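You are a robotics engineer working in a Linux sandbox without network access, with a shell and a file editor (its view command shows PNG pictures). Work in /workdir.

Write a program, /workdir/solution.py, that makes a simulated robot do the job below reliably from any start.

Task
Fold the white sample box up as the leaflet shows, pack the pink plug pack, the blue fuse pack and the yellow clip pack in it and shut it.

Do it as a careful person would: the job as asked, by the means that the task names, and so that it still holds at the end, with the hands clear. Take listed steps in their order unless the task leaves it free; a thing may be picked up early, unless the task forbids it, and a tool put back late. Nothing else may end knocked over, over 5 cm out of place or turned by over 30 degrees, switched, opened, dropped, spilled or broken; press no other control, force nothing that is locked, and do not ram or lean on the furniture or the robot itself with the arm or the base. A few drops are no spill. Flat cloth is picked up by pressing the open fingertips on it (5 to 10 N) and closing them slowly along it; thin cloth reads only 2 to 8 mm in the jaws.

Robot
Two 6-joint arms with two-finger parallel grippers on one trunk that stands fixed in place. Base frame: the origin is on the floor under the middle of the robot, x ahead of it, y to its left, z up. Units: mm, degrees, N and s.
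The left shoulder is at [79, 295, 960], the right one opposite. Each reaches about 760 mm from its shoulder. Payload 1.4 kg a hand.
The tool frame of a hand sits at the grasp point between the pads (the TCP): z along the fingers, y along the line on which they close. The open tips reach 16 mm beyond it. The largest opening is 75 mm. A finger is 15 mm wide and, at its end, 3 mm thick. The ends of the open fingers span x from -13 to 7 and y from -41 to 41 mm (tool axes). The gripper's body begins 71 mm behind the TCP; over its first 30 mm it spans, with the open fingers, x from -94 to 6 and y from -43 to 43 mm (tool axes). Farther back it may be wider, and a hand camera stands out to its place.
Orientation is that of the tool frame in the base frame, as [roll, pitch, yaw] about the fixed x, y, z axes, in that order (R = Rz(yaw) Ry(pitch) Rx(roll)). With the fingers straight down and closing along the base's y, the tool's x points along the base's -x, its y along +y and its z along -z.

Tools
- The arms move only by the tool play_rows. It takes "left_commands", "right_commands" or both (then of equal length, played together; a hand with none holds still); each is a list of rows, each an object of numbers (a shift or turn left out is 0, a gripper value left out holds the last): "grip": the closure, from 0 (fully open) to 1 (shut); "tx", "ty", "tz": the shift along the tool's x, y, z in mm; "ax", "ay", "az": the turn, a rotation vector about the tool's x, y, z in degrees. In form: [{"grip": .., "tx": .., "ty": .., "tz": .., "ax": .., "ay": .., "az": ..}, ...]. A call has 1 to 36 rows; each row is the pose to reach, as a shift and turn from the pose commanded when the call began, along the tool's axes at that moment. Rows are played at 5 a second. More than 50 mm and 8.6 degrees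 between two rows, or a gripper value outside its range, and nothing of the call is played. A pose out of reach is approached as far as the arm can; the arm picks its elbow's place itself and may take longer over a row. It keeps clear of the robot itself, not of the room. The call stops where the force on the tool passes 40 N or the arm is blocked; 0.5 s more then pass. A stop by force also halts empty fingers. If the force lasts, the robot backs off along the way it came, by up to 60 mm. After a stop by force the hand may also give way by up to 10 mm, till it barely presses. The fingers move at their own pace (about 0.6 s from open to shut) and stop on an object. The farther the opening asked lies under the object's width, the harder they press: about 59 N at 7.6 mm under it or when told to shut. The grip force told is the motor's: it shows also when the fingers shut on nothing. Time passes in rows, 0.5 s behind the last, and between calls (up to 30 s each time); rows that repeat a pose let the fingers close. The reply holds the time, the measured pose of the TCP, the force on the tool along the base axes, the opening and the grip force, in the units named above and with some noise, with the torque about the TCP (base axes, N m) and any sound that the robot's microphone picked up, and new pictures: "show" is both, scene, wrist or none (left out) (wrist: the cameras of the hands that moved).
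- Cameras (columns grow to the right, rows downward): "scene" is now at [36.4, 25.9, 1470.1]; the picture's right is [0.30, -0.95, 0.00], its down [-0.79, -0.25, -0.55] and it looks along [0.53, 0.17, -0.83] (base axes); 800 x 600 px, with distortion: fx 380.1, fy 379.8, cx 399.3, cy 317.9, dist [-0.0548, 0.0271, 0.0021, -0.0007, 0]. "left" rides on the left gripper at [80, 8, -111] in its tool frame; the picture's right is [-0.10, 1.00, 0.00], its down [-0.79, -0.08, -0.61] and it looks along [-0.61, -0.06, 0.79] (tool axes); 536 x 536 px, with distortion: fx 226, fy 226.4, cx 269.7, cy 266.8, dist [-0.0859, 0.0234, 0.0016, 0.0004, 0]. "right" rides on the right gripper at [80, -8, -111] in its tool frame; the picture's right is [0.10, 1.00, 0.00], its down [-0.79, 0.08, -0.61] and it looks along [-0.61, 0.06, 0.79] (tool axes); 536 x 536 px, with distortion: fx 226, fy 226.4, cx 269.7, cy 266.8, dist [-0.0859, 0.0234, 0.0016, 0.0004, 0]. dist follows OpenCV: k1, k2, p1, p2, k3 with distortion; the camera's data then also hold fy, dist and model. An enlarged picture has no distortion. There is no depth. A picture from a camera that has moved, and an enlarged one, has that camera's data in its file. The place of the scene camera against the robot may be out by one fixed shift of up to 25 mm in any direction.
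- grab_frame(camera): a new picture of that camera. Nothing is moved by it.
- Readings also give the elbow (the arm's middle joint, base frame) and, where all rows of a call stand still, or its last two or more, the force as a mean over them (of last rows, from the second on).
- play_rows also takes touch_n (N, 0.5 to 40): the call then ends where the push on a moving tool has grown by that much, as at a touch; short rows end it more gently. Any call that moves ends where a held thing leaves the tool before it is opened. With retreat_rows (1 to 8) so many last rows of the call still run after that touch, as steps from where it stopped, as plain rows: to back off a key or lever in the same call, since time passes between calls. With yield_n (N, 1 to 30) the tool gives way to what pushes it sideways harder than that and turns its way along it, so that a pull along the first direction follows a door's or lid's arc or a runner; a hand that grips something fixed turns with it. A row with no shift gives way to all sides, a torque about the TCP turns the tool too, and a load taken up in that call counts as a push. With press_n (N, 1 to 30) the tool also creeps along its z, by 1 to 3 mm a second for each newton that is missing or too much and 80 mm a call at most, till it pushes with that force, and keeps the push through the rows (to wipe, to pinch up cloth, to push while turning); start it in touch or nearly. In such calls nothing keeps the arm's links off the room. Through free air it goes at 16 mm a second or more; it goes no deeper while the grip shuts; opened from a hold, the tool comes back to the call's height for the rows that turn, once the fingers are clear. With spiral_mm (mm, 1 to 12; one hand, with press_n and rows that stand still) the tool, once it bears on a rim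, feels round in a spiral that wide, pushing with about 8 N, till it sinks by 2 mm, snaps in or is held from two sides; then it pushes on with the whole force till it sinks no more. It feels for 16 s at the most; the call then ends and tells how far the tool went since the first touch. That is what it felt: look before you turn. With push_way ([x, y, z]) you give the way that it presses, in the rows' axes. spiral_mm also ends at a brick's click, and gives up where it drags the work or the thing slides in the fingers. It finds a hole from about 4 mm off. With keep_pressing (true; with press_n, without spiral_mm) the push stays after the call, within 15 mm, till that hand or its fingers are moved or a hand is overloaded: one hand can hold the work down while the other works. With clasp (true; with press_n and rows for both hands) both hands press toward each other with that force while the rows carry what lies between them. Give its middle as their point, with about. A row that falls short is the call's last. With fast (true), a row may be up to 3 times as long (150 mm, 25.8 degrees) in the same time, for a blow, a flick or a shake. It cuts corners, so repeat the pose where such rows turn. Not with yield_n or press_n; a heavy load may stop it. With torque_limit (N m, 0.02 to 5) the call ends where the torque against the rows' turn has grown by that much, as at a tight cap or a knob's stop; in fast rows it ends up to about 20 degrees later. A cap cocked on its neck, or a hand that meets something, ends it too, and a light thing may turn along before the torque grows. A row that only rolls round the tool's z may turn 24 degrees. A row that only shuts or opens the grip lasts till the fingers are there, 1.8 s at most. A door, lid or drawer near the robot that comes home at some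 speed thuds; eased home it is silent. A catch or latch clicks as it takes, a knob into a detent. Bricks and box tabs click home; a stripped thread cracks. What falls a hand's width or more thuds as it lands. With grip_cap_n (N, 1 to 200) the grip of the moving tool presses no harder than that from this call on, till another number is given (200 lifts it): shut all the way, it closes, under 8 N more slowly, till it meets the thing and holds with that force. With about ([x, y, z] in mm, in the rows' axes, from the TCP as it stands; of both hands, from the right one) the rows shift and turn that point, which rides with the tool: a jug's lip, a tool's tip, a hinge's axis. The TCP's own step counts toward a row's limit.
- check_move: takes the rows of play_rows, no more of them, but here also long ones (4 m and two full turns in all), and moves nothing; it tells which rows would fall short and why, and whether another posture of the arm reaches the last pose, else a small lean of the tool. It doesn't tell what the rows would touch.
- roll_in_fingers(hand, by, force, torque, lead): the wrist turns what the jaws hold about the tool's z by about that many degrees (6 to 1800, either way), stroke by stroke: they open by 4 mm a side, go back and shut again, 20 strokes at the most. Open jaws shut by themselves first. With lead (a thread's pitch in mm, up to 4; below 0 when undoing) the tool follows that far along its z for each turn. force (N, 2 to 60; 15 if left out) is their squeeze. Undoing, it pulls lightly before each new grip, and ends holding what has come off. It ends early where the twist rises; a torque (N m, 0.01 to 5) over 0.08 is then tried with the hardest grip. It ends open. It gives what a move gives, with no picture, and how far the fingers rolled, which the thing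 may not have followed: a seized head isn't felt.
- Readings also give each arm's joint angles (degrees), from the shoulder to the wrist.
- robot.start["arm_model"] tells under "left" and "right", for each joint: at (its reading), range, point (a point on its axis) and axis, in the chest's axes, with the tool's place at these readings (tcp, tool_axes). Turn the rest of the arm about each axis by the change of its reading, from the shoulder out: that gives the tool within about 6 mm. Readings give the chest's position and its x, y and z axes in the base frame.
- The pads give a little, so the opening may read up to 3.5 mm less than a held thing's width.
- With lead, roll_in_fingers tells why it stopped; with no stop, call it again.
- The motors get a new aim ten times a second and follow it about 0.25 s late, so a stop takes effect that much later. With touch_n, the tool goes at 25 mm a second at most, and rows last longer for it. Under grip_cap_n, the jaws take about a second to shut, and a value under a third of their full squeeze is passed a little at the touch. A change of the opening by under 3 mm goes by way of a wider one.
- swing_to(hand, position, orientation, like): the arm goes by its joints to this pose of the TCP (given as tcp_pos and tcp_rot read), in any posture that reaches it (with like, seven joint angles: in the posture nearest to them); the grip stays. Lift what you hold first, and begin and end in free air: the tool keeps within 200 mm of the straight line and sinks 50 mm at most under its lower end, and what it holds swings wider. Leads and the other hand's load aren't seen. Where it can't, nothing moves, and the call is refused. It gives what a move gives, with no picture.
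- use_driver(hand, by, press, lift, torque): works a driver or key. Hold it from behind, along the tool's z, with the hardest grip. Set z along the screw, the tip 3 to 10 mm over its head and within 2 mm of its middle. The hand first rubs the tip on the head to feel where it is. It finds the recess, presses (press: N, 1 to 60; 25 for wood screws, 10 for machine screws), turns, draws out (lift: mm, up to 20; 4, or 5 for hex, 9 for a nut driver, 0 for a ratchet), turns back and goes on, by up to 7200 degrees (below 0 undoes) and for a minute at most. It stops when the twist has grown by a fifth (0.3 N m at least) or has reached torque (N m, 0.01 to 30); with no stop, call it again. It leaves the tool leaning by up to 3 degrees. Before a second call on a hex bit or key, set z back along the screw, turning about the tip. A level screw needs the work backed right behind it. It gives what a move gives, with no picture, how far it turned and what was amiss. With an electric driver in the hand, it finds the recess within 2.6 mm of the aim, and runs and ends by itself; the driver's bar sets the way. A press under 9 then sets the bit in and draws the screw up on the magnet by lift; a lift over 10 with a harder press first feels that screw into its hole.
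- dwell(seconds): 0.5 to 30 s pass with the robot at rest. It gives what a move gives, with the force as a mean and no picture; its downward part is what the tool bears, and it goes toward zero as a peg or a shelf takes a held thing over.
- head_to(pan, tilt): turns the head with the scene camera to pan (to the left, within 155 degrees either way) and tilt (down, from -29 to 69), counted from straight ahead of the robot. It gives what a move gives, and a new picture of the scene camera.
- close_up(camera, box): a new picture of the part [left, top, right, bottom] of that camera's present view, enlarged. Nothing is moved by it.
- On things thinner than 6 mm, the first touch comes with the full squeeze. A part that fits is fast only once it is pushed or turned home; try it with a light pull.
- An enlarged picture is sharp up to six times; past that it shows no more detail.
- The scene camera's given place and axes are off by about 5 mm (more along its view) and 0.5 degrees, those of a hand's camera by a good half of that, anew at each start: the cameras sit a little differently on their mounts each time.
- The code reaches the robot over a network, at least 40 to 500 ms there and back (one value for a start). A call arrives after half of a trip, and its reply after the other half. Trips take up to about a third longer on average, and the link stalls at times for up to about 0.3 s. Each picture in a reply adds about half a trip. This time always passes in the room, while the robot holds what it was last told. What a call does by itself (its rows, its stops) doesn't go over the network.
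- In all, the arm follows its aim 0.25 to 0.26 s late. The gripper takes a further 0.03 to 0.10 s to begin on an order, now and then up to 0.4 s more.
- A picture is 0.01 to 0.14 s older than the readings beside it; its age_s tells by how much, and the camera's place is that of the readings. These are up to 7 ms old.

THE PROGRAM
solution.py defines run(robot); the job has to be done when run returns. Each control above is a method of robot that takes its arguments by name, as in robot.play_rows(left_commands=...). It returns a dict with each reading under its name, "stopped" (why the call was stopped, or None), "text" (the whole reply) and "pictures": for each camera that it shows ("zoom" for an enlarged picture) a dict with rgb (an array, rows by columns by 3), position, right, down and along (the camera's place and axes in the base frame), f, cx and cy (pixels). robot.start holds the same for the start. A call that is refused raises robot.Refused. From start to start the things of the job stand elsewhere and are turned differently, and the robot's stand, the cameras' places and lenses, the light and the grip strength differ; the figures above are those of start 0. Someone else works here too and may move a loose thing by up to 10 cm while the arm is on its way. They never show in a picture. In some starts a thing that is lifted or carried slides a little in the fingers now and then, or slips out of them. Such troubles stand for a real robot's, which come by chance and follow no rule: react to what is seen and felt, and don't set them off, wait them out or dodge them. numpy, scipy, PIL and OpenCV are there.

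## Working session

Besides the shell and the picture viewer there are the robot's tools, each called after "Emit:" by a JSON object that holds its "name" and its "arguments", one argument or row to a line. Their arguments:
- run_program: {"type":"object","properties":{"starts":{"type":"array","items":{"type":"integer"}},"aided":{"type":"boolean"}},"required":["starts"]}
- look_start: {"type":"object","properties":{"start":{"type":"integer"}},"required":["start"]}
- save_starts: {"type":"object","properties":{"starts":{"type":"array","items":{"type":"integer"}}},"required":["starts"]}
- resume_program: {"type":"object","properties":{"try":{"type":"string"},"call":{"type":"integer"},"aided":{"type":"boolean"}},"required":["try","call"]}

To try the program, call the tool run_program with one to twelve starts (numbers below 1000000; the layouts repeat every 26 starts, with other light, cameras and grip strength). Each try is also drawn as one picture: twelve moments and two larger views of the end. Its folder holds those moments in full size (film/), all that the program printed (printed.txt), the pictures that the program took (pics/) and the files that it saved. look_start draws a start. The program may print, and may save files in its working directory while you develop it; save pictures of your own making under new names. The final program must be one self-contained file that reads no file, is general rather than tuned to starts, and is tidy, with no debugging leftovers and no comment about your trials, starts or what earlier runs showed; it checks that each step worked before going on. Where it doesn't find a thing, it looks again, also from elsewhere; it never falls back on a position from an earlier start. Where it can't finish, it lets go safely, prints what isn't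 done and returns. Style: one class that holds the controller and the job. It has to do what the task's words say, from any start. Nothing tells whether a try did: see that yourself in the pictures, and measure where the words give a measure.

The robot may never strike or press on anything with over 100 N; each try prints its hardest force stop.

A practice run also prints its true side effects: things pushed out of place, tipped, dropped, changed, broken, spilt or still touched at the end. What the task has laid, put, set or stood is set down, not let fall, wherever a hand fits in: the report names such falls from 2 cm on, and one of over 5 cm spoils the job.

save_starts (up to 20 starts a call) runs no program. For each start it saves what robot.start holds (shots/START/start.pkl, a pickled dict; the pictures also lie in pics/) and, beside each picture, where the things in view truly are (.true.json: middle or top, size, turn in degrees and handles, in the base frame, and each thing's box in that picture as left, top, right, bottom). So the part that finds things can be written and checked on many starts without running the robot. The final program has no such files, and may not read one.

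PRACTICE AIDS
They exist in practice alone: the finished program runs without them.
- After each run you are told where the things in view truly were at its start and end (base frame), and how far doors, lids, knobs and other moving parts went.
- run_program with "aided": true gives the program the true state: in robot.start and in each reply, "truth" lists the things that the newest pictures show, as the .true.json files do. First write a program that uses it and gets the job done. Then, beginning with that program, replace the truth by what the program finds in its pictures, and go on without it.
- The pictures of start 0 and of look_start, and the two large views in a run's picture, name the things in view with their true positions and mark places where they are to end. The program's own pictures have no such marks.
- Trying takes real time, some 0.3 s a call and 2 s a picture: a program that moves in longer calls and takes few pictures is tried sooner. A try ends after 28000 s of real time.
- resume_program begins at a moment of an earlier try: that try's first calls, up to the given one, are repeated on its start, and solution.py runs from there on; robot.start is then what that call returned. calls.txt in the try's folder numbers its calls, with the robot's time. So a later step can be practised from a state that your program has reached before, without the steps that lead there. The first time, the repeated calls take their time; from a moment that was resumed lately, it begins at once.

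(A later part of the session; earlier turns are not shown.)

```bash
cd /workdir; ls; wc -l src/*; cat src/00_head*
```

```text
a_.py
b
ba.pkl
ba.py
ba2.py
build.py
cal2.py
core.py
dev.py
dry.py
dry2.py
ed.py
exp
ff.py
fg.py
final_080.py
final_081.py
fr.py
fy.py
fz.py
gf.py
k.py
kin.py
lg
lk.py
log.txt
mont.py
off.py
pics
pk.py
pl.py
po.py
pv.py
rect.py
replay.py
rp.py
runs
shots
solution.py
sq
sqz.py
src
src_ctx10
src_ctx11
src_ctx12
src_ctx13
src_ctx14
src_ctx15
src_ctx16
src_ctx17
src_ctx6
src_ctx7
src_ctx9
st.py
start0
stiff.py
tf
tl
top.py
tr
tw.py
vt.py
vt2.py
vt3.py
vt4.py
vt5.py
vt6.py
vt7.py
vt8.py
wg.py
wh.py
wm
   298 src/00_head.py
   166 src/10_arm.py
   131 src/15_room.py
   287 src/20_see.py
   219 src/25_look.py
    71 src/30_hold.py
    95 src/35_shift.py
   127 src/40_fold.py
    94 src/45_ears.py
   153 src/50_front.py
   231 src/60_packs.py
    72 src/70_lid.py
    42 src/80_job.py
   162 src/90_dev.py
  2148 total
"""Fold the white sample box, pack the three packs in it and shut it.

Frames: "base" is the robot's; "table" lies in the table top where the flat blank was first seen; "box" rides
on the underside of the box's floor, with y toward the lid and z up. Units are mm, degrees and N.
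"""
from functools import cache
from itertools import product

import cv2
import numpy as np
from numpy.linalg import inv, norm
from scipy.ndimage import map_coordinates
from scipy.optimize import least_squares
from scipy.spatial.distance import cdist
from scipy.spatial.transform import Rotation

HANDS = ("left", "right")

# The arm's links, and its joints' ranges from the shoulder to the wrist.
SHOULDER_OUT, UPPER_ARM, FOREARM, ELBOW_BEND, WRIST_LINK = 20.0, 264.0, 252.2, 13.76, 74.0
WRIST_TO_TCP = np.array([44.0, 0.0, 166.3])
JOINT_LOW = np.array([-140.0, -88.0, 26.0, -88.0, -88.0, -118.0])
JOINT_HIGH = np.array([140.0, 118.0, 175.0, 88.0, 88.0, 118.0])
JOINT_STIFFNESS = np.array([70.0, 70.0, 45.0, 12.5, 10.5, 10.5])  # N m / rad
JOINT_LAG = np.array([0.16, 0.32, 0.28, 0.24, 0.3, 0.27])  # by which friction keeps a joint short of its aim
MOST_GIVE = 102.0  # a call that ends with the hand much farther than this from its aim counts as blocked
PASSING_GIVE = 160.0
MOST_ROWS = 36
ELBOW_STEPS = (9.0, 18.0)  # a row's most for a stretched and for a bent elbow; faster, its friction reads as a force
DOWN = np.diag([-1.0, 1.0, -1.0])
TRUNK_FRONT, TRUNK_TOP = 168.0, 875.0
LEAFLET_LEAN, TABLE_SIDE = 28.0, 80.0
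FULL_OPENING = 75.0
TIP = 16.0  # how far the fingertips reach beyond the TCP
OPEN_TIPS = np.array([[6.5, -38.9, 15.5], [6.5, 38.9, 15.5]])  # their corners that the hand's camera sees
FINGER_BACK = (-22.0, 0.0, 0.0)  # a point between the fingers' slanted backs

# The blank: each panel's parent, a point on its crease, the crease's axis, and its outline when flat.
CARD = 3.0
CREASE_MOMENT = 1.55  # N mm that bend one mm of crease
PANELS = {
    "floor": (None, (0, 0), (1, 0), [(-71.5, -61.5), (71.5, -61.5), (71.5, 61.5), (-71.5, 61.5)]),
    "front": ("floor", (0, -61.5), (-1, 0), [(-72.8, -61.5), (-72.8, -104.6), (72.8, -104.6), (72.8, -61.5)]),
    "rim": ("front", (0, -104.6), (-1, 0), [(-68.7, -104.6), (-68.7, -111.3), (68.7, -111.3), (68.7, -104.6)]),
    "inner": ("rim", (0, -111.3), (-1, 0),
              [(-68.7, -111.3), (-66, -151.1), (-56.7, -151.1), (-54.7, -154), (-23.7, -154), (-21.7, -151.1),
               (21.7, -151.1), (23.7, -154), (54.7, -154), (56.7, -151.1), (66, -151.1), (68.7, -111.3)]),
    "back": ("floor", (0, 61.5), (1, 0), [(71.5, 61.5), (71.5, 104.7), (-71.5, 104.7), (-71.5, 61.5)]),
    "lid": ("back", (0, 104.7), (1, 0), [(67, 104.7), (67, 217.6), (-67, 217.6), (-67, 104.7)]),
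    "flap": ("lid", (0, 217.6), (1, 0), [(62.3, 217.6), (50.7, 252), (-50.7, 252), (-62.3, 217.6)]),
}
for _side, _s in (("far", 1), ("near", -1)):
    for _name, _parent, _point, _axis, _outline in (
            ("side", "floor", (71.5, 0), (0, -1), [(71.5, -58.2), (114.5, -58.2), (114.5, 58.2), (71.5, 58.2)]),
            ("front ear", _side + " side", (94, -58.2), (-1, 0),
             [(75.6, -58.2), (75.6, -113), (103, -113), (112.6, -93), (112.6, -58.2)]),
            ("back ear", _side + " side", (94, 58.2), (1, 0),
             [(112.6, 58.2), (112.6, 88), (103, 108.4), (75.6, 108.4), (75.6, 58.2)]),
            ("wing", "lid", (67, 161), (0, -1),
             [(67, 111), (74, 112.7), (80, 116.8), (87, 123.7), (94, 134.7), (102, 149), (102, 197.2), (67, 210.2)])):
        PANELS[_side + " " + _name] = (_parent, (_s * _point[0], _point[1]), (_axis[0], _s * _axis[1]),
                                       [(_s * x, y) for x, y in _outline][::_s])
MOST_BEND = {"front": 91, "rim": 92, "back": 91, "lid": 98, "near side": 92, "far side": 92}
SLOTS = [[(x, -56.5), (x, -52), (x + 37, -52), (x + 37, -56.5)] for x in (-57.5, 20.5)]

# The packs: each one's size, and two mixes of red, green and blue that are both large for its colour alone.
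PACKS = {"pink plug pack": ((62, 36, 19), [(2, -2, 0), (0, -5, 6)]),
         "blue fuse pack": ((50, 30, 18), [(-1, 0, 1), (0, -2, 2)]),
         "yellow clip pack": ((55, 40, 19), [(0, 0.8, -0.8), (-2, 3, 0)])}
# Where they go in the box, each with its turn and leeway; mirrored will do as well. The wings and the flap need room too.
BERTHS = {"pink plug pack": (25, 24, 0, (5, 7)), "blue fuse pack": (26, -23, 0, (9, 7)),
          "yellow clip pack": (-35, -9, 90, (6, 9))}
STOWAGE = [(-63.5, -48), (63.5, -48), (63.5, 56), (-63.5, 56)]
CROWDED_BEYOND, CROWD_HEIGHT = 320.0, 75.0  # this far before the blank's floor, other things stand among the packs
CORNERS = np.array(list(product((-1, 1), repeat=3)))

# How light things look; two that are only one step apart may look alike.
CUT, BACKGROUND, STEEP, LEVEL = range(4)

# Pinching a panel: its width and the places along its crease that suit; the forces down, inward and of the grip.
PINCHES = {"near side": (43, (0, 22, -22, 45, -45)), "far side": (43, (0, 22, -22, 45, -45)),
           "near wing": (35, (-10, 3, -27)), "far wing": (35, (10, -3, 27)),
           "flap": (34.4, (0, 20, -20, 38, -38)), "rim": (46.5, (0,))}
PINCH_PUSH, PINCH_PULL, PINCH_GRIP = 22.0, 10.0, 15.0
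TILTS = (0, 15, -15, 30, -30)
EAR_SWEEPS = {"far back ear": 153.0, "near back ear": 147.0, "far front ear": 138.0, "near front ear": 138.0}

# Strokes across a crease: the inner fingertip's place (outward, up), the inward roll, the opening, the push (inward,
# down), how near the hand has to come, and how many seconds it stays.
LOOSELY = 99.0


def by_outer_tip(out, up, roll, opening, *others):
    return out - opening * np.cos(np.radians(roll)), up - opening * np.sin(np.radians(roll)), roll, opening, *others


def by_flap(back, rise, flap, off, opening, *others):
    """A row with the outer fingertip some way off the flap, at some angles of the back wall, the lid's rise and the flap."""
    tip = np.exp(1j * np.radians([90, back, 180 - rise, 180 - rise + flap])) @ [1.5, 43.2, 112.9, 21.5 - (1.5 + off) * 1j]
    return by_outer_tip(-123 - tip.real, tip.imag, rise - 65, opening, *others)


# The front wall: feeling for the table; getting under the wall's end and lifting it; standing the wall up by that end and
# tucking the end in or, if it is bent far already, taking it between the fingers; squeezing the two walls together;
# pulling the inner one down into the slots.
FEEL_TABLE = [(108, 25, -45, 0, 0, 0, LOOSELY, 0), (101, 10, -45, 0, 0, 0, 3, 0), (101, 0, -45, 0, 0, 2, LOOSELY, 0)]
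WEDGE = [(99, 3.7, -45, 0, 0, 0, 1.7, 0), (81, 4.2, -45, 0, 1, 0, 6, 0), (66, 20, -45, 0, 2.5, -1.5, 12, 0),
         (56, 38, -42, 0, 3, -1.5, 10, 0), (46, 50, -38, 0, 2, -1.5, 10, 0), (31, 61, -34, 0, 2, -1, 10, 0),
         (14, 68, -30, 0, 2, 0, 10, 0), (-4, 68, -28, 0, 2.5, 1, 6, 1), (20, 68, -30, 0, 0, 0, LOOSELY, 0),
         (64, 62, -35, 0, 0, 0, LOOSELY, 0)]
STAND_WALL = [(70, 44.5, -35, 0, 0, 0, LOOSELY, 0), (42, 44.5, -35, 0, 0, 0, 3, 0), (29.5, 51, -34, 10, 1, 0, 8, 0),
              (15.5, 56.5, -29, 18, 1.5, 0, 8, 0), (1.5, 58.5, -24, 24, 2.5, 0.5, 9, 0)]
AT_RIM, RIM_LEVER, RIM_PUSH = (2.8, 43.5, -22, 24, 0, 0, LOOSELY, 0), 15.0, 17.5
KEEP_OVER = [by_outer_tip(6, 39, -20, 24, 2.3, 9, LOOSELY, 1)]
TUCK = [by_outer_tip(*row) for row in (
    (4, 43, -22, 24, 4, 1.5, LOOSELY, 1.4), (4, 38, -24, 23, 3.5, 8, LOOSELY, 0.6), (3.5, 33, -25, 22, 3, 10, LOOSELY, 1),
    (3.5, 28, -20, 23, 2.5, 10, LOOSELY, 6), (3.5, 19, 0, 28.2, 1.5, 7, LOOSELY, 6), (3.5, 6, 0, 28.2, 1, 4, 4, 0.6))]
FORK = [by_outer_tip(*row) for row in (
    (85, 50, -48, 20, 0, 0, LOOSELY, 0), (58, 20, -50, 20, 0, 0, 3, 0), (40, 27, -50, 20, 1, 0, 8, 0),
    (25, 33, -50, 20, 1.5, 0, 9, 0), (14, 35, -50, 20, 2.5, 0, 9, 0), (5, 35, -48, 30, 4, 0, 4, 0),
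    (3, 36, -35, 30, 5, 0, LOOSELY, 0), (3, 37, -18, 22, 4.5, 2, LOOSELY, 0.6), (3, 36, -14, 22, 3.5, 6, LOOSELY, 0))]
FORK_DOWN = [by_outer_tip(*row) for row in (
    (3, 38, -14, 22, 4.5, 1, LOOSELY, 1.4), (3, 35, 0, 18, 4, 8, LOOSELY, 20), (3.5, 20, 0, 20, 2, 6, LOOSELY, 0.6),
    (3.5, 6, 0, 20, 1, 4, 4, 0.6))]
ASTRIDE = [by_outer_tip(*row) for row in ((10, 66, 0, 40, 0, 0, LOOSELY, 0), (8, 7, 0, 36, 0, 0, 3, 0))]
SQUEEZE = [by_outer_tip(*row) for row in (
    (2.5, 6, 0, 17, 0, 0, LOOSELY, 0.6), (-3, 6, 0, 0, 0, 0, LOOSELY, 1.6), (4, 7, 0, 16, 0, 0, LOOSELY, 0.6),
    (5, 22, 0, 18, 0, 0, 4, 0))]
PULL_DOWN = [(-3, 22, 0, 0, 0, 0, LOOSELY, 1.4), (-3, 16, 0, 0, 0, 12, LOOSELY, 1), (-3, 11, 0, 0, 0, 18, LOOSELY, 1),
             (-3, 7, 0, 0, 0, 25, LOOSELY, 2)]
LEAVE_WALL = [by_outer_tip(*row) for row in (
    (-3, 7, 0, 0, 0, 12, LOOSELY, 1), (-3, 7, 0, 0, 0, 1, LOOSELY, 0), (10, 9, 0, 32, 0, 0, LOOSELY, 0.6),
    (14, 64, 0, 55, 0, 0, LOOSELY, 0))]
PRESS_RIM = [(-5, 58, 0, 0, 0, 0, 1.5, 0), (-5, 50, 0, 0, 0, 0, 1.5, 0), (-5, 46, 0, 0, 0, 2, LOOSELY, 0),
             (-5, 46, 0, 0, 0, 10, LOOSELY, 0.4), (-5, 46, 0, 0, 0, 20, LOOSELY, 1), (-5, 60, 0, 0, 0, 0, LOOSELY, 0)]

# The lid. The right hand tips the box by its front wall, keeps it from sliding, and then takes the lid's corner
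# between its fingertips to fold the flap in. The left hand gets under the lid, turns it over, and then backs the box.
CLAMP = [(-17, 62, 0, 27, 0, 0, LOOSELY, 0), (-17, 52, 0, 27, 0, 0, 2.5, 0), (-17, 27, 0, 27, 0, 0, 3, 0),
         (-3.3, 27, 0, 0, 0, 0, LOOSELY, 1)]
TIP_BOX = [(3.4, 31, -14, 0, 0, -1.5, LOOSELY, 0)]
HOLD_BOX = [(-3.3, 27, 0, 0, 0, 0, 2, 0), (-3.3, 27, 0, 0, 0, 12, LOOSELY, 0)]
STOP_FRONT = [by_outer_tip(*row) for row in (
    (-3.3, 27, 0, 0, 1.5, 0, LOOSELY, 0), (2, 27, 0, 24, 1, 0, LOOSELY, 0.6), (2, 40, -5, 28, 1, 0, LOOSELY, 0),
    (2.5, 38, -25, 38, 1.5, 0, LOOSELY, 0), (3.5, 35, -48, 36, 1.5, 0, LOOSELY, 0), (3.5, 35, -48, 22, 1.5, 0, LOOSELY, 0.4))]
TOUCH_FRONT = by_outer_tip(3.5, 35, -48, 22, 0.4, 0, LOOSELY, 0.4)
UNDER_LID = [(188, 44, -45, 0, 0, 0, LOOSELY, 0), (180, 10, -45, 0, 0, 0, 4, 0), (130, 14, -45, 0, 0, 0, 9, 0),
             (122, 45, -45, 0, 0, -1.5, 9, 0)]
LIFT_LID = [(102, 76, -45, 0, 1, -1, 9, 0), (74, 94, -43, 0, 1, -1, 9, 0), (44, 101, -40, 0, 1.5, 0, 9, 0),
            (10, 102, -40, 0, 2, 0, 6, 0), (-12, 100, -42, 0, 2, 0.5, 6, 2), (50, 94, -42, 0, 0, 0, LOOSELY, 0),
            (88, 70, -45, 0, 0, 0, LOOSELY, 0), (140, 55, -45, 0, 0, 0, LOOSELY, 0)]
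UNDER_BACK = [(140, 44, -45, 0, 0, 0, LOOSELY, 0), (80, 14, -45, 0, 0, 0, 6, 0), (28, 14, -45, 0, 0.5, 0, 4, 0),
              (24, 24, -45, 0, 1, -2, LOOSELY, 0)]
LIFT_BACK = [(20, 27, -43, 0, 4, -4, 4, 0), (12, 31, -38, 0, 5, -2, 4, 0), (4, 34, -30, 0, 6, 0, 3, 6),
             (40, 22, -45, 0, 0, 0, LOOSELY, 0), (140, 40, -45, 0, 0, 0, LOOSELY, 0)]
TURN_LID = [(165, 55, -45, 0, 0, 0, LOOSELY, 0), (112, 58, -45, 0, 0, 0, LOOSELY, 0), (88, 92, -43, 0, 0.5, 0, 9, 0),
            (54, 116, -40, 0, 1, 0, 9, 0), (6, 127, -40, 0, 1.5, 0, 9, 0), (-28, 124, -42, 0, 2, 1, 6, 0),
            (-54, 112, -34, 0, 1.5, 1.5, 9, 0), (-70, 92, -28, 0, 1, 2, 3.5, 0)]
STOP_BACK = [(-62, 112, -28, 0, 0, 0, LOOSELY, 0), (30, 100, -12, 0, 0, 0, LOOSELY, 0), (30, 8, -8, 0, 0, 0, 3, 0),
             (12, 4, -8, 0, 0, 0, 2, 0), (12, -2, -8, 0, 0, 3, LOOSELY, 0), (12, 0, -8, 0, 0, 15, LOOSELY, 0)]
TAKE_FLAP = [by_outer_tip(34, 50, -48, 22, 0, 0, LOOSELY, 0), (30, 110, -45, 22, 0, 0, LOOSELY, 0),
             by_flap(91, 32, 58, 22, 34, 0, 0, LOOSELY, 0), by_flap(91, 32, 58, 9, 34, 0, 0, 2, 0),
             by_flap(91, 32, 64, 0, 34, 1.3, 2.2, LOOSELY, 0)]
FOLD_FLAP = [by_flap(89, 31, 74, 0, 34, 2.2, 2.5, 3, 0), by_flap(86, 28, 87, 0, 30.5, 3.2, 2.6, 3, 0),
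             by_flap(86, 25, 98, 0, 27, 4, 2.6, 2.5, 0), by_flap(86, 21, 107, 0, 27, 4.8, 2.4, 2, 0),
             by_flap(86, 17, 107, 0, 27, 4.8, 2.2, 2.5, 0), by_flap(86, 13.5, 104, 0, 27, 4.4, 2, 3, 0)]
PRESS_LID = [by_outer_tip(*row) for row in (
    (-9, 48, -38, 30.5, 1, 2, LOOSELY, 0), (-6.5, 47, -25, 34, 0, 2.5, 3, 0), (-6.5, 46.5, -10, 34, 0, 4, LOOSELY, 0),
    (-6.5, 46, -2.5, 34, 0, 9, LOOSELY, 3), (-6.5, 46, -2.5, 34, 0, 0, LOOSELY, 0), (-6.5, 75, 0, 34, 0, 0, LOOSELY, 0))]

# Who works at which crease and which way round; the rows and the spots on the table that a step needs room for.
AT_FRONT, AT_BACK = ("right", "front", 1), ("left", "back", -1)
STRADDLES = {"front": ({AT_FRONT: [WEDGE[0], STAND_WALL[-1], FORK[1], TUCK[-1], PRESS_RIM[0]]},
                       [(0, -140, 5), (0, -165, 5), (0, -182, 20), (0, 25, 0)]),
             "lid": ({AT_FRONT: [CLAMP[0], TAKE_FLAP[1], TAKE_FLAP[2], FOLD_FLAP[-1], PRESS_LID[-1]],
                      AT_BACK: [UNDER_LID[0], TURN_LID[4], TURN_LID[-1], STOP_BACK[1], STOP_BACK[-1]]}, [(0, 75, 0)])}


class Stuck(Exception):
    """A step that could not be done."""


class Astray(Stuck):
    """An attempt that was broken off; it may be made again after a new look."""


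def other(hand):
    return HANDS[hand == "left"]


def turn(axis, angles):
    """The rotation about x, y or z by an angle, or by each of many."""
    k, angles = "xyz".index(axis), np.radians(angles)
    i, j = (k + 1) % 3, (k + 2) % 3
    matrix = np.zeros(np.shape(angles) + (3, 3))
    matrix[..., k, k], matrix[..., i, i], matrix[..., j, j] = 1.0, np.cos(angles), np.cos(angles)
    matrix[..., j, i], matrix[..., i, j] = np.sin(angles), -np.sin(angles)
    return matrix


def pose(position=(0, 0, 0), rotation=np.eye(3)):
    position, rotation = np.asarray(position, float), np.asarray(rotation, float)
    matrix = np.zeros(np.broadcast_shapes(position.shape[:-1], rotation.shape[:-2]) + (4, 4))
    matrix[..., :3, :3], matrix[..., :3, 3], matrix[..., 3, 3] = rotation, position, 1.0
    return matrix


def from_step(step):
    """The pose of a shift and a rotation vector."""
    step = np.array(step, float)
    return pose(step[..., :3], Rotation.from_rotvec(step[..., 3:], degrees=True).as_matrix())


def to_step(matrix):
    return np.concatenate([matrix[..., :3, 3], Rotation.from_matrix(matrix[..., :3, :3]).as_rotvec(degrees=True)], -1)


def placed(points, rotation, point_in_tool):
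    """The tool poses that bring a point of the tool to given points."""
    return pose(np.asarray(points, float) - (rotation @ np.asarray(point_in_tool, float)[..., None])[..., 0], rotation)


def apply(matrix, points):
    return np.asarray(points, float) @ matrix[:3, :3].T + matrix[:3, 3]


def unit(vectors):
    vectors = np.asarray(vectors, float)
    return vectors / np.maximum(norm(vectors, axis=-1, keepdims=True), 1e-9)


def moved_by(matrices, points):
    """Some points, as each of many poses moves them."""
    return np.asarray(points, float) @ np.swapaxes(matrices[..., :3, :3], -1, -2) + matrices[..., None, :3, 3]


def borders(outline):
    """The lines (a, b, c) around an outline's convex hull, with ax + by + c below zero inside."""
    corners = cv2.convexHull(np.float32(outline)[:, :2].copy())[:, 0].astype(float)
    normals = unit(np.roll(corners, -1, 0) - corners)[:, ::-1] * [1, -1]
    return np.c_[normals, -(corners * normals).sum(1)]


def outside(outline, points):
    """How far points lie outside an outline's convex hull, seen from above."""
    lines = borders(outline)
    return (points[..., :2] @ lines[:, :2].T + lines[:, 2]).max(-1)


def apart(one, other):
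    """How unlike two poses are, with a degree weighed like a millimetre."""
    return norm(to_step(inv(one) @ other))


# Out of the scene camera's view; from there the left hand's camera sees the box from its end.
PARKED = {"left": pose([320, 400, 1000], turn("z", -64) @ turn("y", -40) @ DOWN),
          "right": pose([230, -430, 1000], turn("z", 42) @ DOWN)}


class BoxJob:
    """The controller and the job."""

    def __init__(self, robot):
        self.robot = robot
        self.reading = robot.start
        chest = np.array(robot.start["chest position"])
        self.shoulder = {h: chest + [*robot.start["arm_model"][h]["point"][0][:2], 0.0] for h in HANDS}
        self.command = {h: self.read_pose(h) for h in HANDS}
        self.aimed = {h: self.inverse(h, self.command[h]) for h in HANDS}
        self.lead = {h: np.zeros(6) for h in HANDS}
        self.sag = {h: np.zeros(6) for h in HANDS}
        self.opening = {h: FULL_OPENING for h in HANDS}
        self.holder = None
        self.unsure = set()
        self.joint_error = {h: np.zeros(6) for h in HANDS}
        self.arm_base = {h: pose() for h in HANDS}
        self.mount = {h: inv(self.read_pose(h)) @ self.camera_pose(robot.start["pictures"][h]) for h in HANDS}
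        self.mount_error = {h: np.zeros(6) for h in HANDS}
        self.sightings = {h: [] for h in HANDS}
        self.sighted_at = {}
        self.tip_rays = {h: [] for h in HANDS}
        self.lens = dict(robot.start["pictures"])
        self.scene_base = pose()
        self.table = pose()
        self.box = pose()
        self.leaflet = pose()
        self.angle = dict.fromkeys(PANELS, 0.0)
        self.ground = self.box_points()
        self.packs = {}
        self.set_down = set()
        self.clear = 0.0
        self.clicks = 0
        self.stops = 0
        self.rim_turned = False
        self.rim_drop = 0.0
        self.presses_home = 0
        self.setbacks = 0
```

```bash
cd /workdir; cat src/50_front* src/60_packs*
```

```text
    # ---------------------------------------------------------------- working across a crease

    def straddling(self, way, rows):
        """Poses and aims of a hand that closes across a crease.

        A row holds the place of the inner fingertip (outward, up), the inward roll, the opening, and the push
        (inward, down).
        """
        hand, crease, flip, tilt = way
        out, up, roll, opening, inward, down = np.array([row[:6] for row in rows], float).T
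        upright, zero = turn("x", tilt) @ turn("z", 90 * flip) @ DOWN, 0 * roll
        inner = np.c_[zero + np.clip(-40 * upright[2, 0], -6, 7), flip * opening / 2, zero + TIP]
        tools = crease[..., None, :, :] @ placed(np.c_[out, zero, up], turn("y", -roll) @ upright, inner)
        return tools, self.pushing(hand, tools, np.c_[-inward, zero, -down] @ inv(crease[..., :3, :3]), inner)

    def straddle_room(self, way, rows):
        tools, aims = self.straddling(way, rows)
        return np.minimum(self.reach_room(way[0], tools) - 3, self.reach_room(way[0], aims)).min(-1)

    def straddle_way(self, step, post):
        """A hand, its crease and its way round, with the tilt that suits a step best."""
        (hand, panel, flip), rows = post, STRADDLES[step][0][post]

        def merit(way):
            bulk = self.bulk(hand, self.straddling(way, rows)[0], 30)
            return min(self.straddle_room(way, rows), self.world_gap(bulk).min() + 10, 15) - 0.25 * abs(way[3] - 8 * flip)

        return max(((hand, self.crease_frame(panel), flip, tilt) for tilt in range(-32, 33, 4)), key=merit)

    def follow(self, way, rows, **options):
        """Go through rows under light loads, and make up for what the soft arm falls short by.

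        Each row also tells how near the hand has to come, and how many seconds it stays. Returns how far the hand
        is off the last row: outward, along the crease and up.
        """
        hand, extra, hold = way[0], np.zeros(3), inv(self.box) @ self.aim(other(way[0]))
        for tool, aim, (_, _, _, opening, _, down, near, stay) in zip(*self.straddling(way, rows), rows):
            extra = extra * (near < LOOSELY or down > 0)
            for _ in range(4):
                done = self.move(hand, [pose(extra) @ aim], 12.0, opening, int(5 * stay), **options)
                miss = apply(tool, (0, 0, TIP)) - self.tip(hand)
                if not done:
                    hold = self.press_anew(other(hand), hold)
                    continue
                extra = np.clip(extra + np.clip(0.6 * miss, -5, 5) * (1, 1, near < LOOSELY), -16, 16)
                if norm(miss) < near:
                    break
            off = -miss @ way[1][:3, :3]
            if norm(off * (1, 0.5, 1)) > near + 12:
                raise Astray("something was in the %s hand's way" % hand)
        return off

    def press_anew(self, hand, aim):
        """Let the holding hand press again after a stop, and return its aim.

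        Card that slides between the fingers stops both arms, and so does a holding hand that is too far from its aim.
        """
        for _ in range(4):
            if hand + " hand): the arm was blocked" in self.reading["stopped"]:
                aim = aim @ from_step(0.12 * to_step(inv(self.box @ aim) @ self.where(hand)))
            elif "left the tool" not in self.reading["stopped"]:
                break
            if self.move(hand, [aim], 12.0):
                return aim
        raise Astray("the arms were stopped")

    def begin(self, way, rows, go, **options):
        """Go to the first of some rows, and follow the others."""
        go(way[0], self.straddling(way, rows)[0][0], rows[0][3])
        self.follow(way, rows[1:], **options)

    # ---------------------------------------------------------------- the front wall

    def hold_floor(self, way, rows, go):
        """Press the box's floor down with the left hand, clear of some rows of the right one."""
        stroke = 0, "right", *self.straddling(way, rows), [row[3] for row in rows]
        self.hold_for([stroke], [(0, 15), (0, 25), (0, 35)], 16, [{}], go)

    def lift_front(self):
        """Get under the front wall's bent end and raise the wall; it sinks back about halfway."""
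        self.make_room("front")
        way = self.straddle_way("front", AT_FRONT)
        self.hold_floor(way, WEDGE, self.approach)
        self.begin(way, FEEL_TABLE, self.travel)
        level = np.clip(self.tip("right") - apply(self.straddling(way, FEEL_TABLE)[0][-1], (0, 0, TIP)), -2, 6)[2]
        self.follow(way, [(out, up + level, *rest) for out, up, *rest in WEDGE])
        self.angle["front"] = 46

    def push_over(self, way):
        """Turn the standing wall's end over, pushing a little harder whenever it does not give.

        The push keeps square to the lever from the rim's crease, as a steeper one would slide off; on a short lever it is
        flatter, so that the fingertip slides up. On too long a lever, the inner crease would bend instead.
        """
        pivot, force, last = apply(self.straddling(way, [AT_RIM])[0][0], (0, 0, TIP)), 4.0, 0.0
        for _ in range(16):
            out, _, up = (self.tip("right") - pivot) @ way[1][:3, :3]
            lean, short = np.arctan2(-out, up), RIM_LEVER - np.hypot(out, up)
            if short > 7.5 or (short < -8.5 and lean < np.radians(50)):
                break
            if lean > np.radians(70 if force == RIM_PUSH else 84):
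                self.rim_turned = True
                return self.follow(way, KEEP_OVER)
            force, last = min(force + 1.5 * (lean < last + 0.2), RIM_PUSH), lean
            slope = np.clip(lean + 0.04 - 0.06 * max(short, 0), 0.22, np.arccos(2.2 / force))
            self.follow(way, [np.add(AT_RIM, (-RIM_LEVER * np.sin(lean), RIM_LEVER * np.cos(lean), 0, 0,
                                              force * np.cos(slope), force * np.sin(slope), 0, 0))])
        self.rim_drop -= np.clip(short, -3, 3)
        raise Astray("the front wall's end would not turn over")

    def roll_front(self):
        """Roll the front wall's end over the ears and down into the box, till its tabs click into their slots.

        The ears of sagging sides stand too high for the rim, so the left hand first keeps the sides upright. Upright
        sides pinch the inner wall, so it then goes over to the floor.
        """
        self.make_room("front")
        way, caught, clicks = self.straddle_way("front", AT_FRONT), self.front_caught(), self.clicks
        if caught:
            self.hold_floor(way, ASTRIDE, self.approach)
            self.begin(way, ASTRIDE, self.travel, grip_cap_n=40)
        else:
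            drop = self.rim_drop + np.interp(self.bent("rim"), (18, 28), (0, 3))
            over, down = [(out, up - drop, *rest) for out, up, *rest in STAND_WALL], TUCK
            if self.rim_turned or self.bent("rim") > 52:
                over, down = FORK, FORK_DOWN
            self.press_ears(["far back ear", "near back ear"], 16)
            self.begin(way, over, self.travel, grip_cap_n=40)
            if down is TUCK:
                self.push_over(way)
            self.angle.update({"near side": 88, "far side": 88, "near front ear": 90, "far front ear": 90}, front=90, rim=90)
            self.hold_floor(way, down, self.travel)
            self.follow(way, down)
        self.follow(way, SQUEEZE)
        self.follow(way, PULL_DOWN, grip_cap_n=13)
        self.follow(way, LEAVE_WALL, grip_cap_n=40)
        if caught or self.clicks > clicks:
            self.follow(way, PRESS_RIM)
        self.presses_home += caught

    def front_caught(self):
        """Whether the front wall stands, as it does only with its tabs in the slots."""
        return self.angle["front"] > 76 and self.bent("rim") > 80

    def front_locked(self):
        """Whether the wall stands, and its tabs were heard to click or else were pressed home twice more."""
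        return self.front_caught() and max(self.clicks, self.presses_home) >= 2

    def fold_front(self):
        self.bend("rim", 80, 1, 11, "front")
        self.repeat(self.lift_front, ["rim", "front"], lambda: self.angle["front"] > 35, 5, "the box's front wall would not rise")
        self.repeat(self.roll_front, ["rim", "front"], self.front_locked, 10, "the box's front wall would not lock")
        self.angle.update(front=90, rim=90)
    # ---------------------------------------------------------------- the packs

    def patches(self, picture, mixes):
        """The outlines of the patches of a colour in a picture, drawn more and less strictly."""
        strength = (cv2.GaussianBlur(self.balanced(picture), (0, 0), 1.0) @ np.transpose(mixes)).min(2)
        for least in (0.07, 0.11, 0.18, 0.28):
            mask = cv2.morphologyEx((strength > least).astype(np.uint8), cv2.MORPH_CLOSE, np.ones((3, 3)))
            mask = cv2.morphologyEx(mask, cv2.MORPH_OPEN, np.ones((5, 5)))
            labels = cv2.connectedComponents(mask)[1]
            mask *= np.isin(labels, labels[strength > 0.22])
            yield from (cv2.convexHull(o)[:, 0] for o in cv2.findContours(mask, cv2.RETR_EXTERNAL, cv2.CHAIN_APPROX_SIMPLE)[0])

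    def fit_pack(self, view, outline, size):
        """By how much a pack of some size misses an outline at best, and its place then.

        The pack's lower part may lie in deep shade, and it may reach on behind a wall of the box.
        """
        def at_height(pixels, z):
            rays = np.c_[pixels - (picture["cx"], picture["cy"]), np.full(len(pixels), picture["f"])] @ camera[:3, :3].T
            return camera[:3, 3] + rays * (z - camera[2, 3]) / rays[:, 2:]

        picture, camera = view
        ways = turn("z", np.arange(0, 360, 10))[:, :2, 0].T
        middle = at_height((outline.min(0) + outline.max(0))[None] / 2, size[2] / 2)[0]
        height = size[2] / 2 + CARD * (outside(PANELS["floor"][3], apply(inv(self.box), middle)) < 0)
        scale = (middle - camera[:3, 3]) @ camera[:3, 2] / picture["f"]
        if not 600 < cv2.contourArea(outline) * scale * abs(scale) < 5000:
            return np.inf, None
        beyond = at_height(outline[(outline @ ways).argmax(0)] + 3 * ways.T / scale, height + size[2] / 2)
        eye, *beyond = apply(inv(self.box), [camera[:3, 3], *beyond])
        walled = self.shade(eye, beyond, {n: self.panel_pose(n) for n in PANELS}, 1.0) != BACKGROUND
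        if walled.mean() > 0.8:
            return np.inf, None

        def misfit(guess):
            x, y, yaw, hidden = guess
            corners = np.maximum(CORNERS * size / 2, (-99, -99, min(abs(hidden), size[2]) - size[2] / 2))
            pixels = self.project(picture, camera, corners @ turn("z", yaw).T + (x, y, height))
            excess = ((pixels @ ways).max(0) - (outline @ ways).max(0)) * scale
            return np.r_[np.where(walled & (excess > 0), 0.05, 1) * excess, 0.3 * hidden]

        fit = min((least_squares(misfit, [*middle[:2], yaw, 2], max_nfev=25) for yaw in (10, 70, 130)), key=lambda f: f.cost)
        return np.sqrt((fit.fun ** 2).mean()) + walled.mean(), pose([*fit.x[:2], height], turn("z", fit.x[2]))

    def spot_pack(self, view, name, within=np.inf, most_miss=2.4):
        """Find a pack in a view, lying flat or on edge within some way of its last place; False if it isn't there."""
        (length, width, depth), mixes = PACKS[name]
        last, fits = self.packs.get(name, [pose()])[0], []
        for outline in self.patches(view[0], mixes):
            for doubt, size in ((0, (length, width, depth)), (0.7, (length, depth, width))):
                miss, place = self.fit_pack(view, outline, np.array(size))
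                doubt += miss < np.inf and 0.02 * max(-place[1, 3] - CROWDED_BEYOND - 15, 0)
                doubt += miss < np.inf and name in self.packs and 0.02 * max(outside(self.ground, place[:3, 3]) - 40, 0)
                if miss + doubt < most_miss and norm((place - last)[:2, 3]) < within:
                    around = pose(rotation=turn("z", 180 * (place[:3, 0] @ last[:3, 0] < 0)))
                    fits.append((miss + doubt, place @ around, np.array(size)))
        if fits:
            self.packs[name] = min(fits, key=lambda f: f[0])[1:]
        return bool(fits)

    def find_packs(self, names):
        """Look for some packs where they were last or before the box, then all around it, then from elsewhere."""
        around = [(x, y, 0) for x in (-230, 230) for y in (-450, 260)]
        likely = np.vstack([apply(self.packs[n][0], CORNERS * (50, 50, 10)) if n in self.packs else
                            [(x, y, 0) for x in (-200, 200) for y in (-380, -120)] for n in names])
        for most_miss in (2.4, 4.5):
            for points, camera in ((likely, "scene"), (around, "scene"), (likely, "left"), (around, "left")):
                if names:
                    view = self.enlarge(points, camera)
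                    names = [n for n in names if not self.spot_pack(view, n, most_miss=most_miss)]
            names = [n for n in names if n not in self.set_down]
        if names:
            raise Stuck("the %s was not found" % names[0])

    def unstowed(self):
        return [name for name, (place, size) in self.packs.items()
                if outside(STOWAGE, apply(inv(self.box) @ place, CORNERS * size / 2)).max() > 0]

    def grasp_room(self, hand, name, tools, width):
        """How much room a hand has around a pack, at some poses and over them."""
        bulk = self.bulk(hand, tools, width + 12)
        others = (self.pack_gap(bulk[0], PACKS.keys() - {name}) - bulk[1]).min(-1)
        _, y, z = np.moveaxis(apply(self.box, bulk[0]), -1, 0)
        crowd = np.max([y + CROWDED_BEYOND, z - CROWD_HEIGHT, 48 - norm(bulk[0][..., :2] - tools[:, None, :2, 3], axis=-1)], 0)
        return np.min([self.hand_room(hand, tools, width), self.hand_room(hand, pose([0, 0, 55]) @ tools, width),
                       (crowd - bulk[1]).min(-1) + 4, 2 * others + 4, 7 * others + 4,
                       2 * self.card_gap(bulk, self.raised())], 0)

    def plan_carry(self, name, goal):
        """The best way to bring a pack to a goal, either way round: its merit, the pack, hand, grasp, width and goal."""
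        start, size = inv(self.box) @ self.packs[name][0], self.packs[name][1]
        spin, lean, tilt = (a.ravel() for a in np.meshgrid((0, 180, 90, 270), range(-24, 43, 6), (0, -7, 7)))
        rotations, widths = turn("z", spin) @ turn("x", tilt) @ turn("y", -lean) @ DOWN, np.where(spin % 180, size[0], size[1])
        lowest = (rotations[:, 2] @ [(7, -6), (0, 0), (7, 7)]).min(1)
        grasps = placed(np.outer(4 - size[2] / 2 - lowest + 0.4 * abs(tilt), (0, 0, 1)), rotations, (-2, 0, TIP - 7))
        costs = 0.08 * abs(lean) + 0.5 * abs(tilt) + 0.3 * (widths - size[1])
        plans, goals = [], goal @ pose(rotation=turn("z", (0, 180)))
        for hand in HANDS:
            picks = self.grasp_room(hand, name, start @ grasps, size[1])
            picks[spin % 180 > 0] = self.grasp_room(hand, name, start @ grasps[spin % 180 > 0], size[0])
            for k in np.argsort(costs - np.minimum(picks, 14)):
                if not plans or min(picks[k], 14) - costs[k] > plans[-1][0]:
                    merits = np.minimum(self.grasp_room(hand, name, goals @ grasps[k], widths[k]), min(picks[k], 14)) - costs[k]
                    if not plans or merits.max() > plans[-1][0]:
                        plans.append((merits.max(), name, hand, grasps[k], widths[k], goals[merits.argmax()]))
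        return plans[-1]

    def berth(self, name, mirror):
        x, y, yaw, _ = BERTHS[name]
        return pose([x * mirror[0], y * mirror[1], CARD + self.packs[name][1][2] / 2], turn("z", yaw))

    def stowing_trouble(self, mirror):
        """How hard it would be to bring the packs to their berths, mirrored so."""
        packs, trouble = dict(self.packs), 0
        for name in PACKS:
            merit, *_, goal = self.plan_carry(name, self.berth(name, mirror))
            self.packs[name], trouble = (self.box @ goal, packs[name][1]), trouble + np.exp(-merit / 6)
        self.packs = packs
        return trouble

    def free_spots(self, name):
        """A few places before the box where a pack could be laid."""
        spots = np.array([(x, y, self.packs[name][1][2] / 2) for y in range(-125, -231, -35) for x in (0, -70, 70, 140)])
        free = (outside(self.ground, apply(self.box, spots)) < -15) & (self.pack_gap(spots, PACKS.keys() - {name}) > 42)
        return [pose(spot, turn("z", yaw)) for spot in spots[free][:7] for yaw in range(0, 180, 30)]

    def plan_stow(self, name, mirror):
        """The way to carry a pack to its berth or, if no hand can, to lay it or one beside it on a free spot."""
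        packs, berth = dict(self.packs), self.berth(name, mirror)
        plans = [self.plan_carry(name, berth)]
        beside = [n for n in self.unstowed() if 0 < norm((packs[n][0] - packs[name][0])[:2, 3]) < 75]
        for moved in [name, *beside] if plans[0][0] < -7 else ():
            for spot in self.free_spots(moved):
                merit, *plan = self.plan_carry(moved, spot)
                self.packs[moved] = self.box @ spot, packs[moved][1]
                plans.append((min(merit, self.plan_carry(name, berth)[0]) - 3, *plan))
                self.packs[moved] = packs[moved]
        return max(plans, key=lambda p: p[0])[1:]

    def take_pack(self, name, hand, grasp, width):
        """Look at a pack from close by, and grip it; a slanted view tells little of how far off the pack is."""
        def tool(back):
            return inv(self.box) @ self.packs[name][0] @ grasp @ pose([0, 0, -back])

        expected, size = self.packs[name]
        self.travel(hand, tool(55), FULL_OPENING, 4)
        view = self.hand_view(hand)
        if not (self.spot_pack(view, name, 20) or self.setbacks) or any(size != self.packs[name][1]):
            raise Astray("the %s is not where it was" % name)
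        seen = self.packs[name][0]
        sight = unit((seen - view[1])[:3, 3]) * (1, 1, 0)
        self.packs[name] = pose(sight * (sight @ (expected - seen)[:3, 3])) @ seen, size
        tips = apply(tool(0), [(0, side * (width / 2 + 9), TIP) for side in (-1, 1)])
        cramped = outside(PANELS["floor"][3], tips).min() < 0 or self.pack_gap(tips, PACKS.keys() - {name}).min() < 8
        self.push(hand, [tool(55), tool(24)], 15.0, min(width + (11 if cramped else 18), FULL_OPENING))
        self.settle(hand, 1.5)
        self.set_down.discard(name)
        self.push(hand, [tool(0)], 8.0)
        self.push(hand, [], opening=0, rest=5, grip_cap_n=25)
        if not -6 < self.reading[hand + "_gripper_width"] - width < 4:
            raise Astray("the %s was missed" % name)

    @staticmethod
    def lifted(places):
        """Places of a pack as it is carried: low over the table, and just over the box's walls."""
        heights = np.interp(outside(PANELS["floor"][3], places[..., :3, 3]), (55, 85), (56, 28))
        return pose(np.multiply.outer(heights, (0, 0, 1))) @ places

    def convey(self, hand, grasp, start, goal):
        """Carry a pack from one place to above another, turning it the way that the wrist allows."""
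        shares, yaw = np.linspace(0, 1, 13), to_step(inv(start) @ goal)[5]
        middles = start[:3, 3] + np.outer(shares, (goal - start)[:3, 3])
        ways = [self.lifted(pose(middles, turn("z", shares * a) @ start[:3, :3])) @ grasp
                for a in (yaw, yaw - np.copysign(360, yaw))]
        self.push(hand, max(ways, key=lambda w: self.reach_room(hand, w).min()), 20.0)

    def put_down(self, hand, grasp, width, goal):
        """Lower a pack till it bears, and let go of it."""
        for place in (self.lifted(goal), pose([0, 0, 24]) @ goal):
            self.push(hand, [place @ grasp], 12.0)
            self.settle(hand, 2)
        self.push(hand, [pose([0, 0, -4]) @ goal @ grasp], 7.0)
        if self.reading[hand + "_gripper_width"] < width - 8:
            raise Astray("a pack has slipped out of the hand")
        tool = inv(self.box) @ self.where(hand)
        self.push(hand, [tool], rest=1)
        self.push(hand, [tool] * 4 + [pose([0, 0, 55]) @ tool], 14.0, min(width + 7, FULL_OPENING))

    def carry(self, name, hand, grasp, width, goal):
        """Bring a pack to a goal; if the box isn't where it was by then, bring it back.

        A pack hangs the lower, the higher the fingers came to rest on it.
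        """
        self.take_pack(name, hand, grasp, width)
        start = inv(self.box) @ self.packs[name][0]
        grasp = pose([0, 0, max(self.tip(hand)[2] - apply(start @ grasp, (0, 0, TIP))[2], 0)]) @ grasp
        try:
            self.convey(hand, grasp, start, goal)
            shift, score = self.fit_box(self.hand_view(hand), 6, spans=(4, 3, 2, 1.5))
            if score < 0.35 and not self.setbacks:
                self.convey(hand, grasp, goal, start)
                goal = start
            elif score > 0.5 and apart(goal, shift @ goal) > 4:
                self.box = self.box @ shift
            self.put_down(hand, grasp, width, goal)
        except (Astray, self.robot.Refused):
            if self.reading[hand + "_gripper_width"] > self.opening[hand] + 8:
                self.move(hand, [pose([0, 0, 4 - self.tip(hand)[2]]) @ inv(self.box) @ self.where(hand)], 8.0)
            raise
        self.packs[name] = self.box @ goal, self.packs[name][1]
        self.set_down.add(name)

    def stow(self, name, mirror):
        def done():
            self.make_room("lid")
            self.find_packs([n for n in PACKS if n == name or n in self.unstowed()])
            off = abs(inv(self.box) @ self.packs[name][0] - self.berth(name, mirror))[:2, 3] - self.setbacks
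            return name in self.set_down and name not in self.unstowed() and all(off < BERTHS[name][3])

        self.repeat(lambda: self.carry(*self.plan_stow(name, mirror)), [], done, 8, None)
        if name in self.unstowed():
            raise Stuck("the %s could not be packed" % name)

    def pack_box(self):
        """Stow the packs in turn, and then see that none has been pushed aside by a later one."""
        self.make_room("lid")
        self.find_packs(list(PACKS))
        mirror = min(product((1, -1), repeat=2), key=self.stowing_trouble)
        for name in [*PACKS, *PACKS]:
            self.stow(name, mirror)
```

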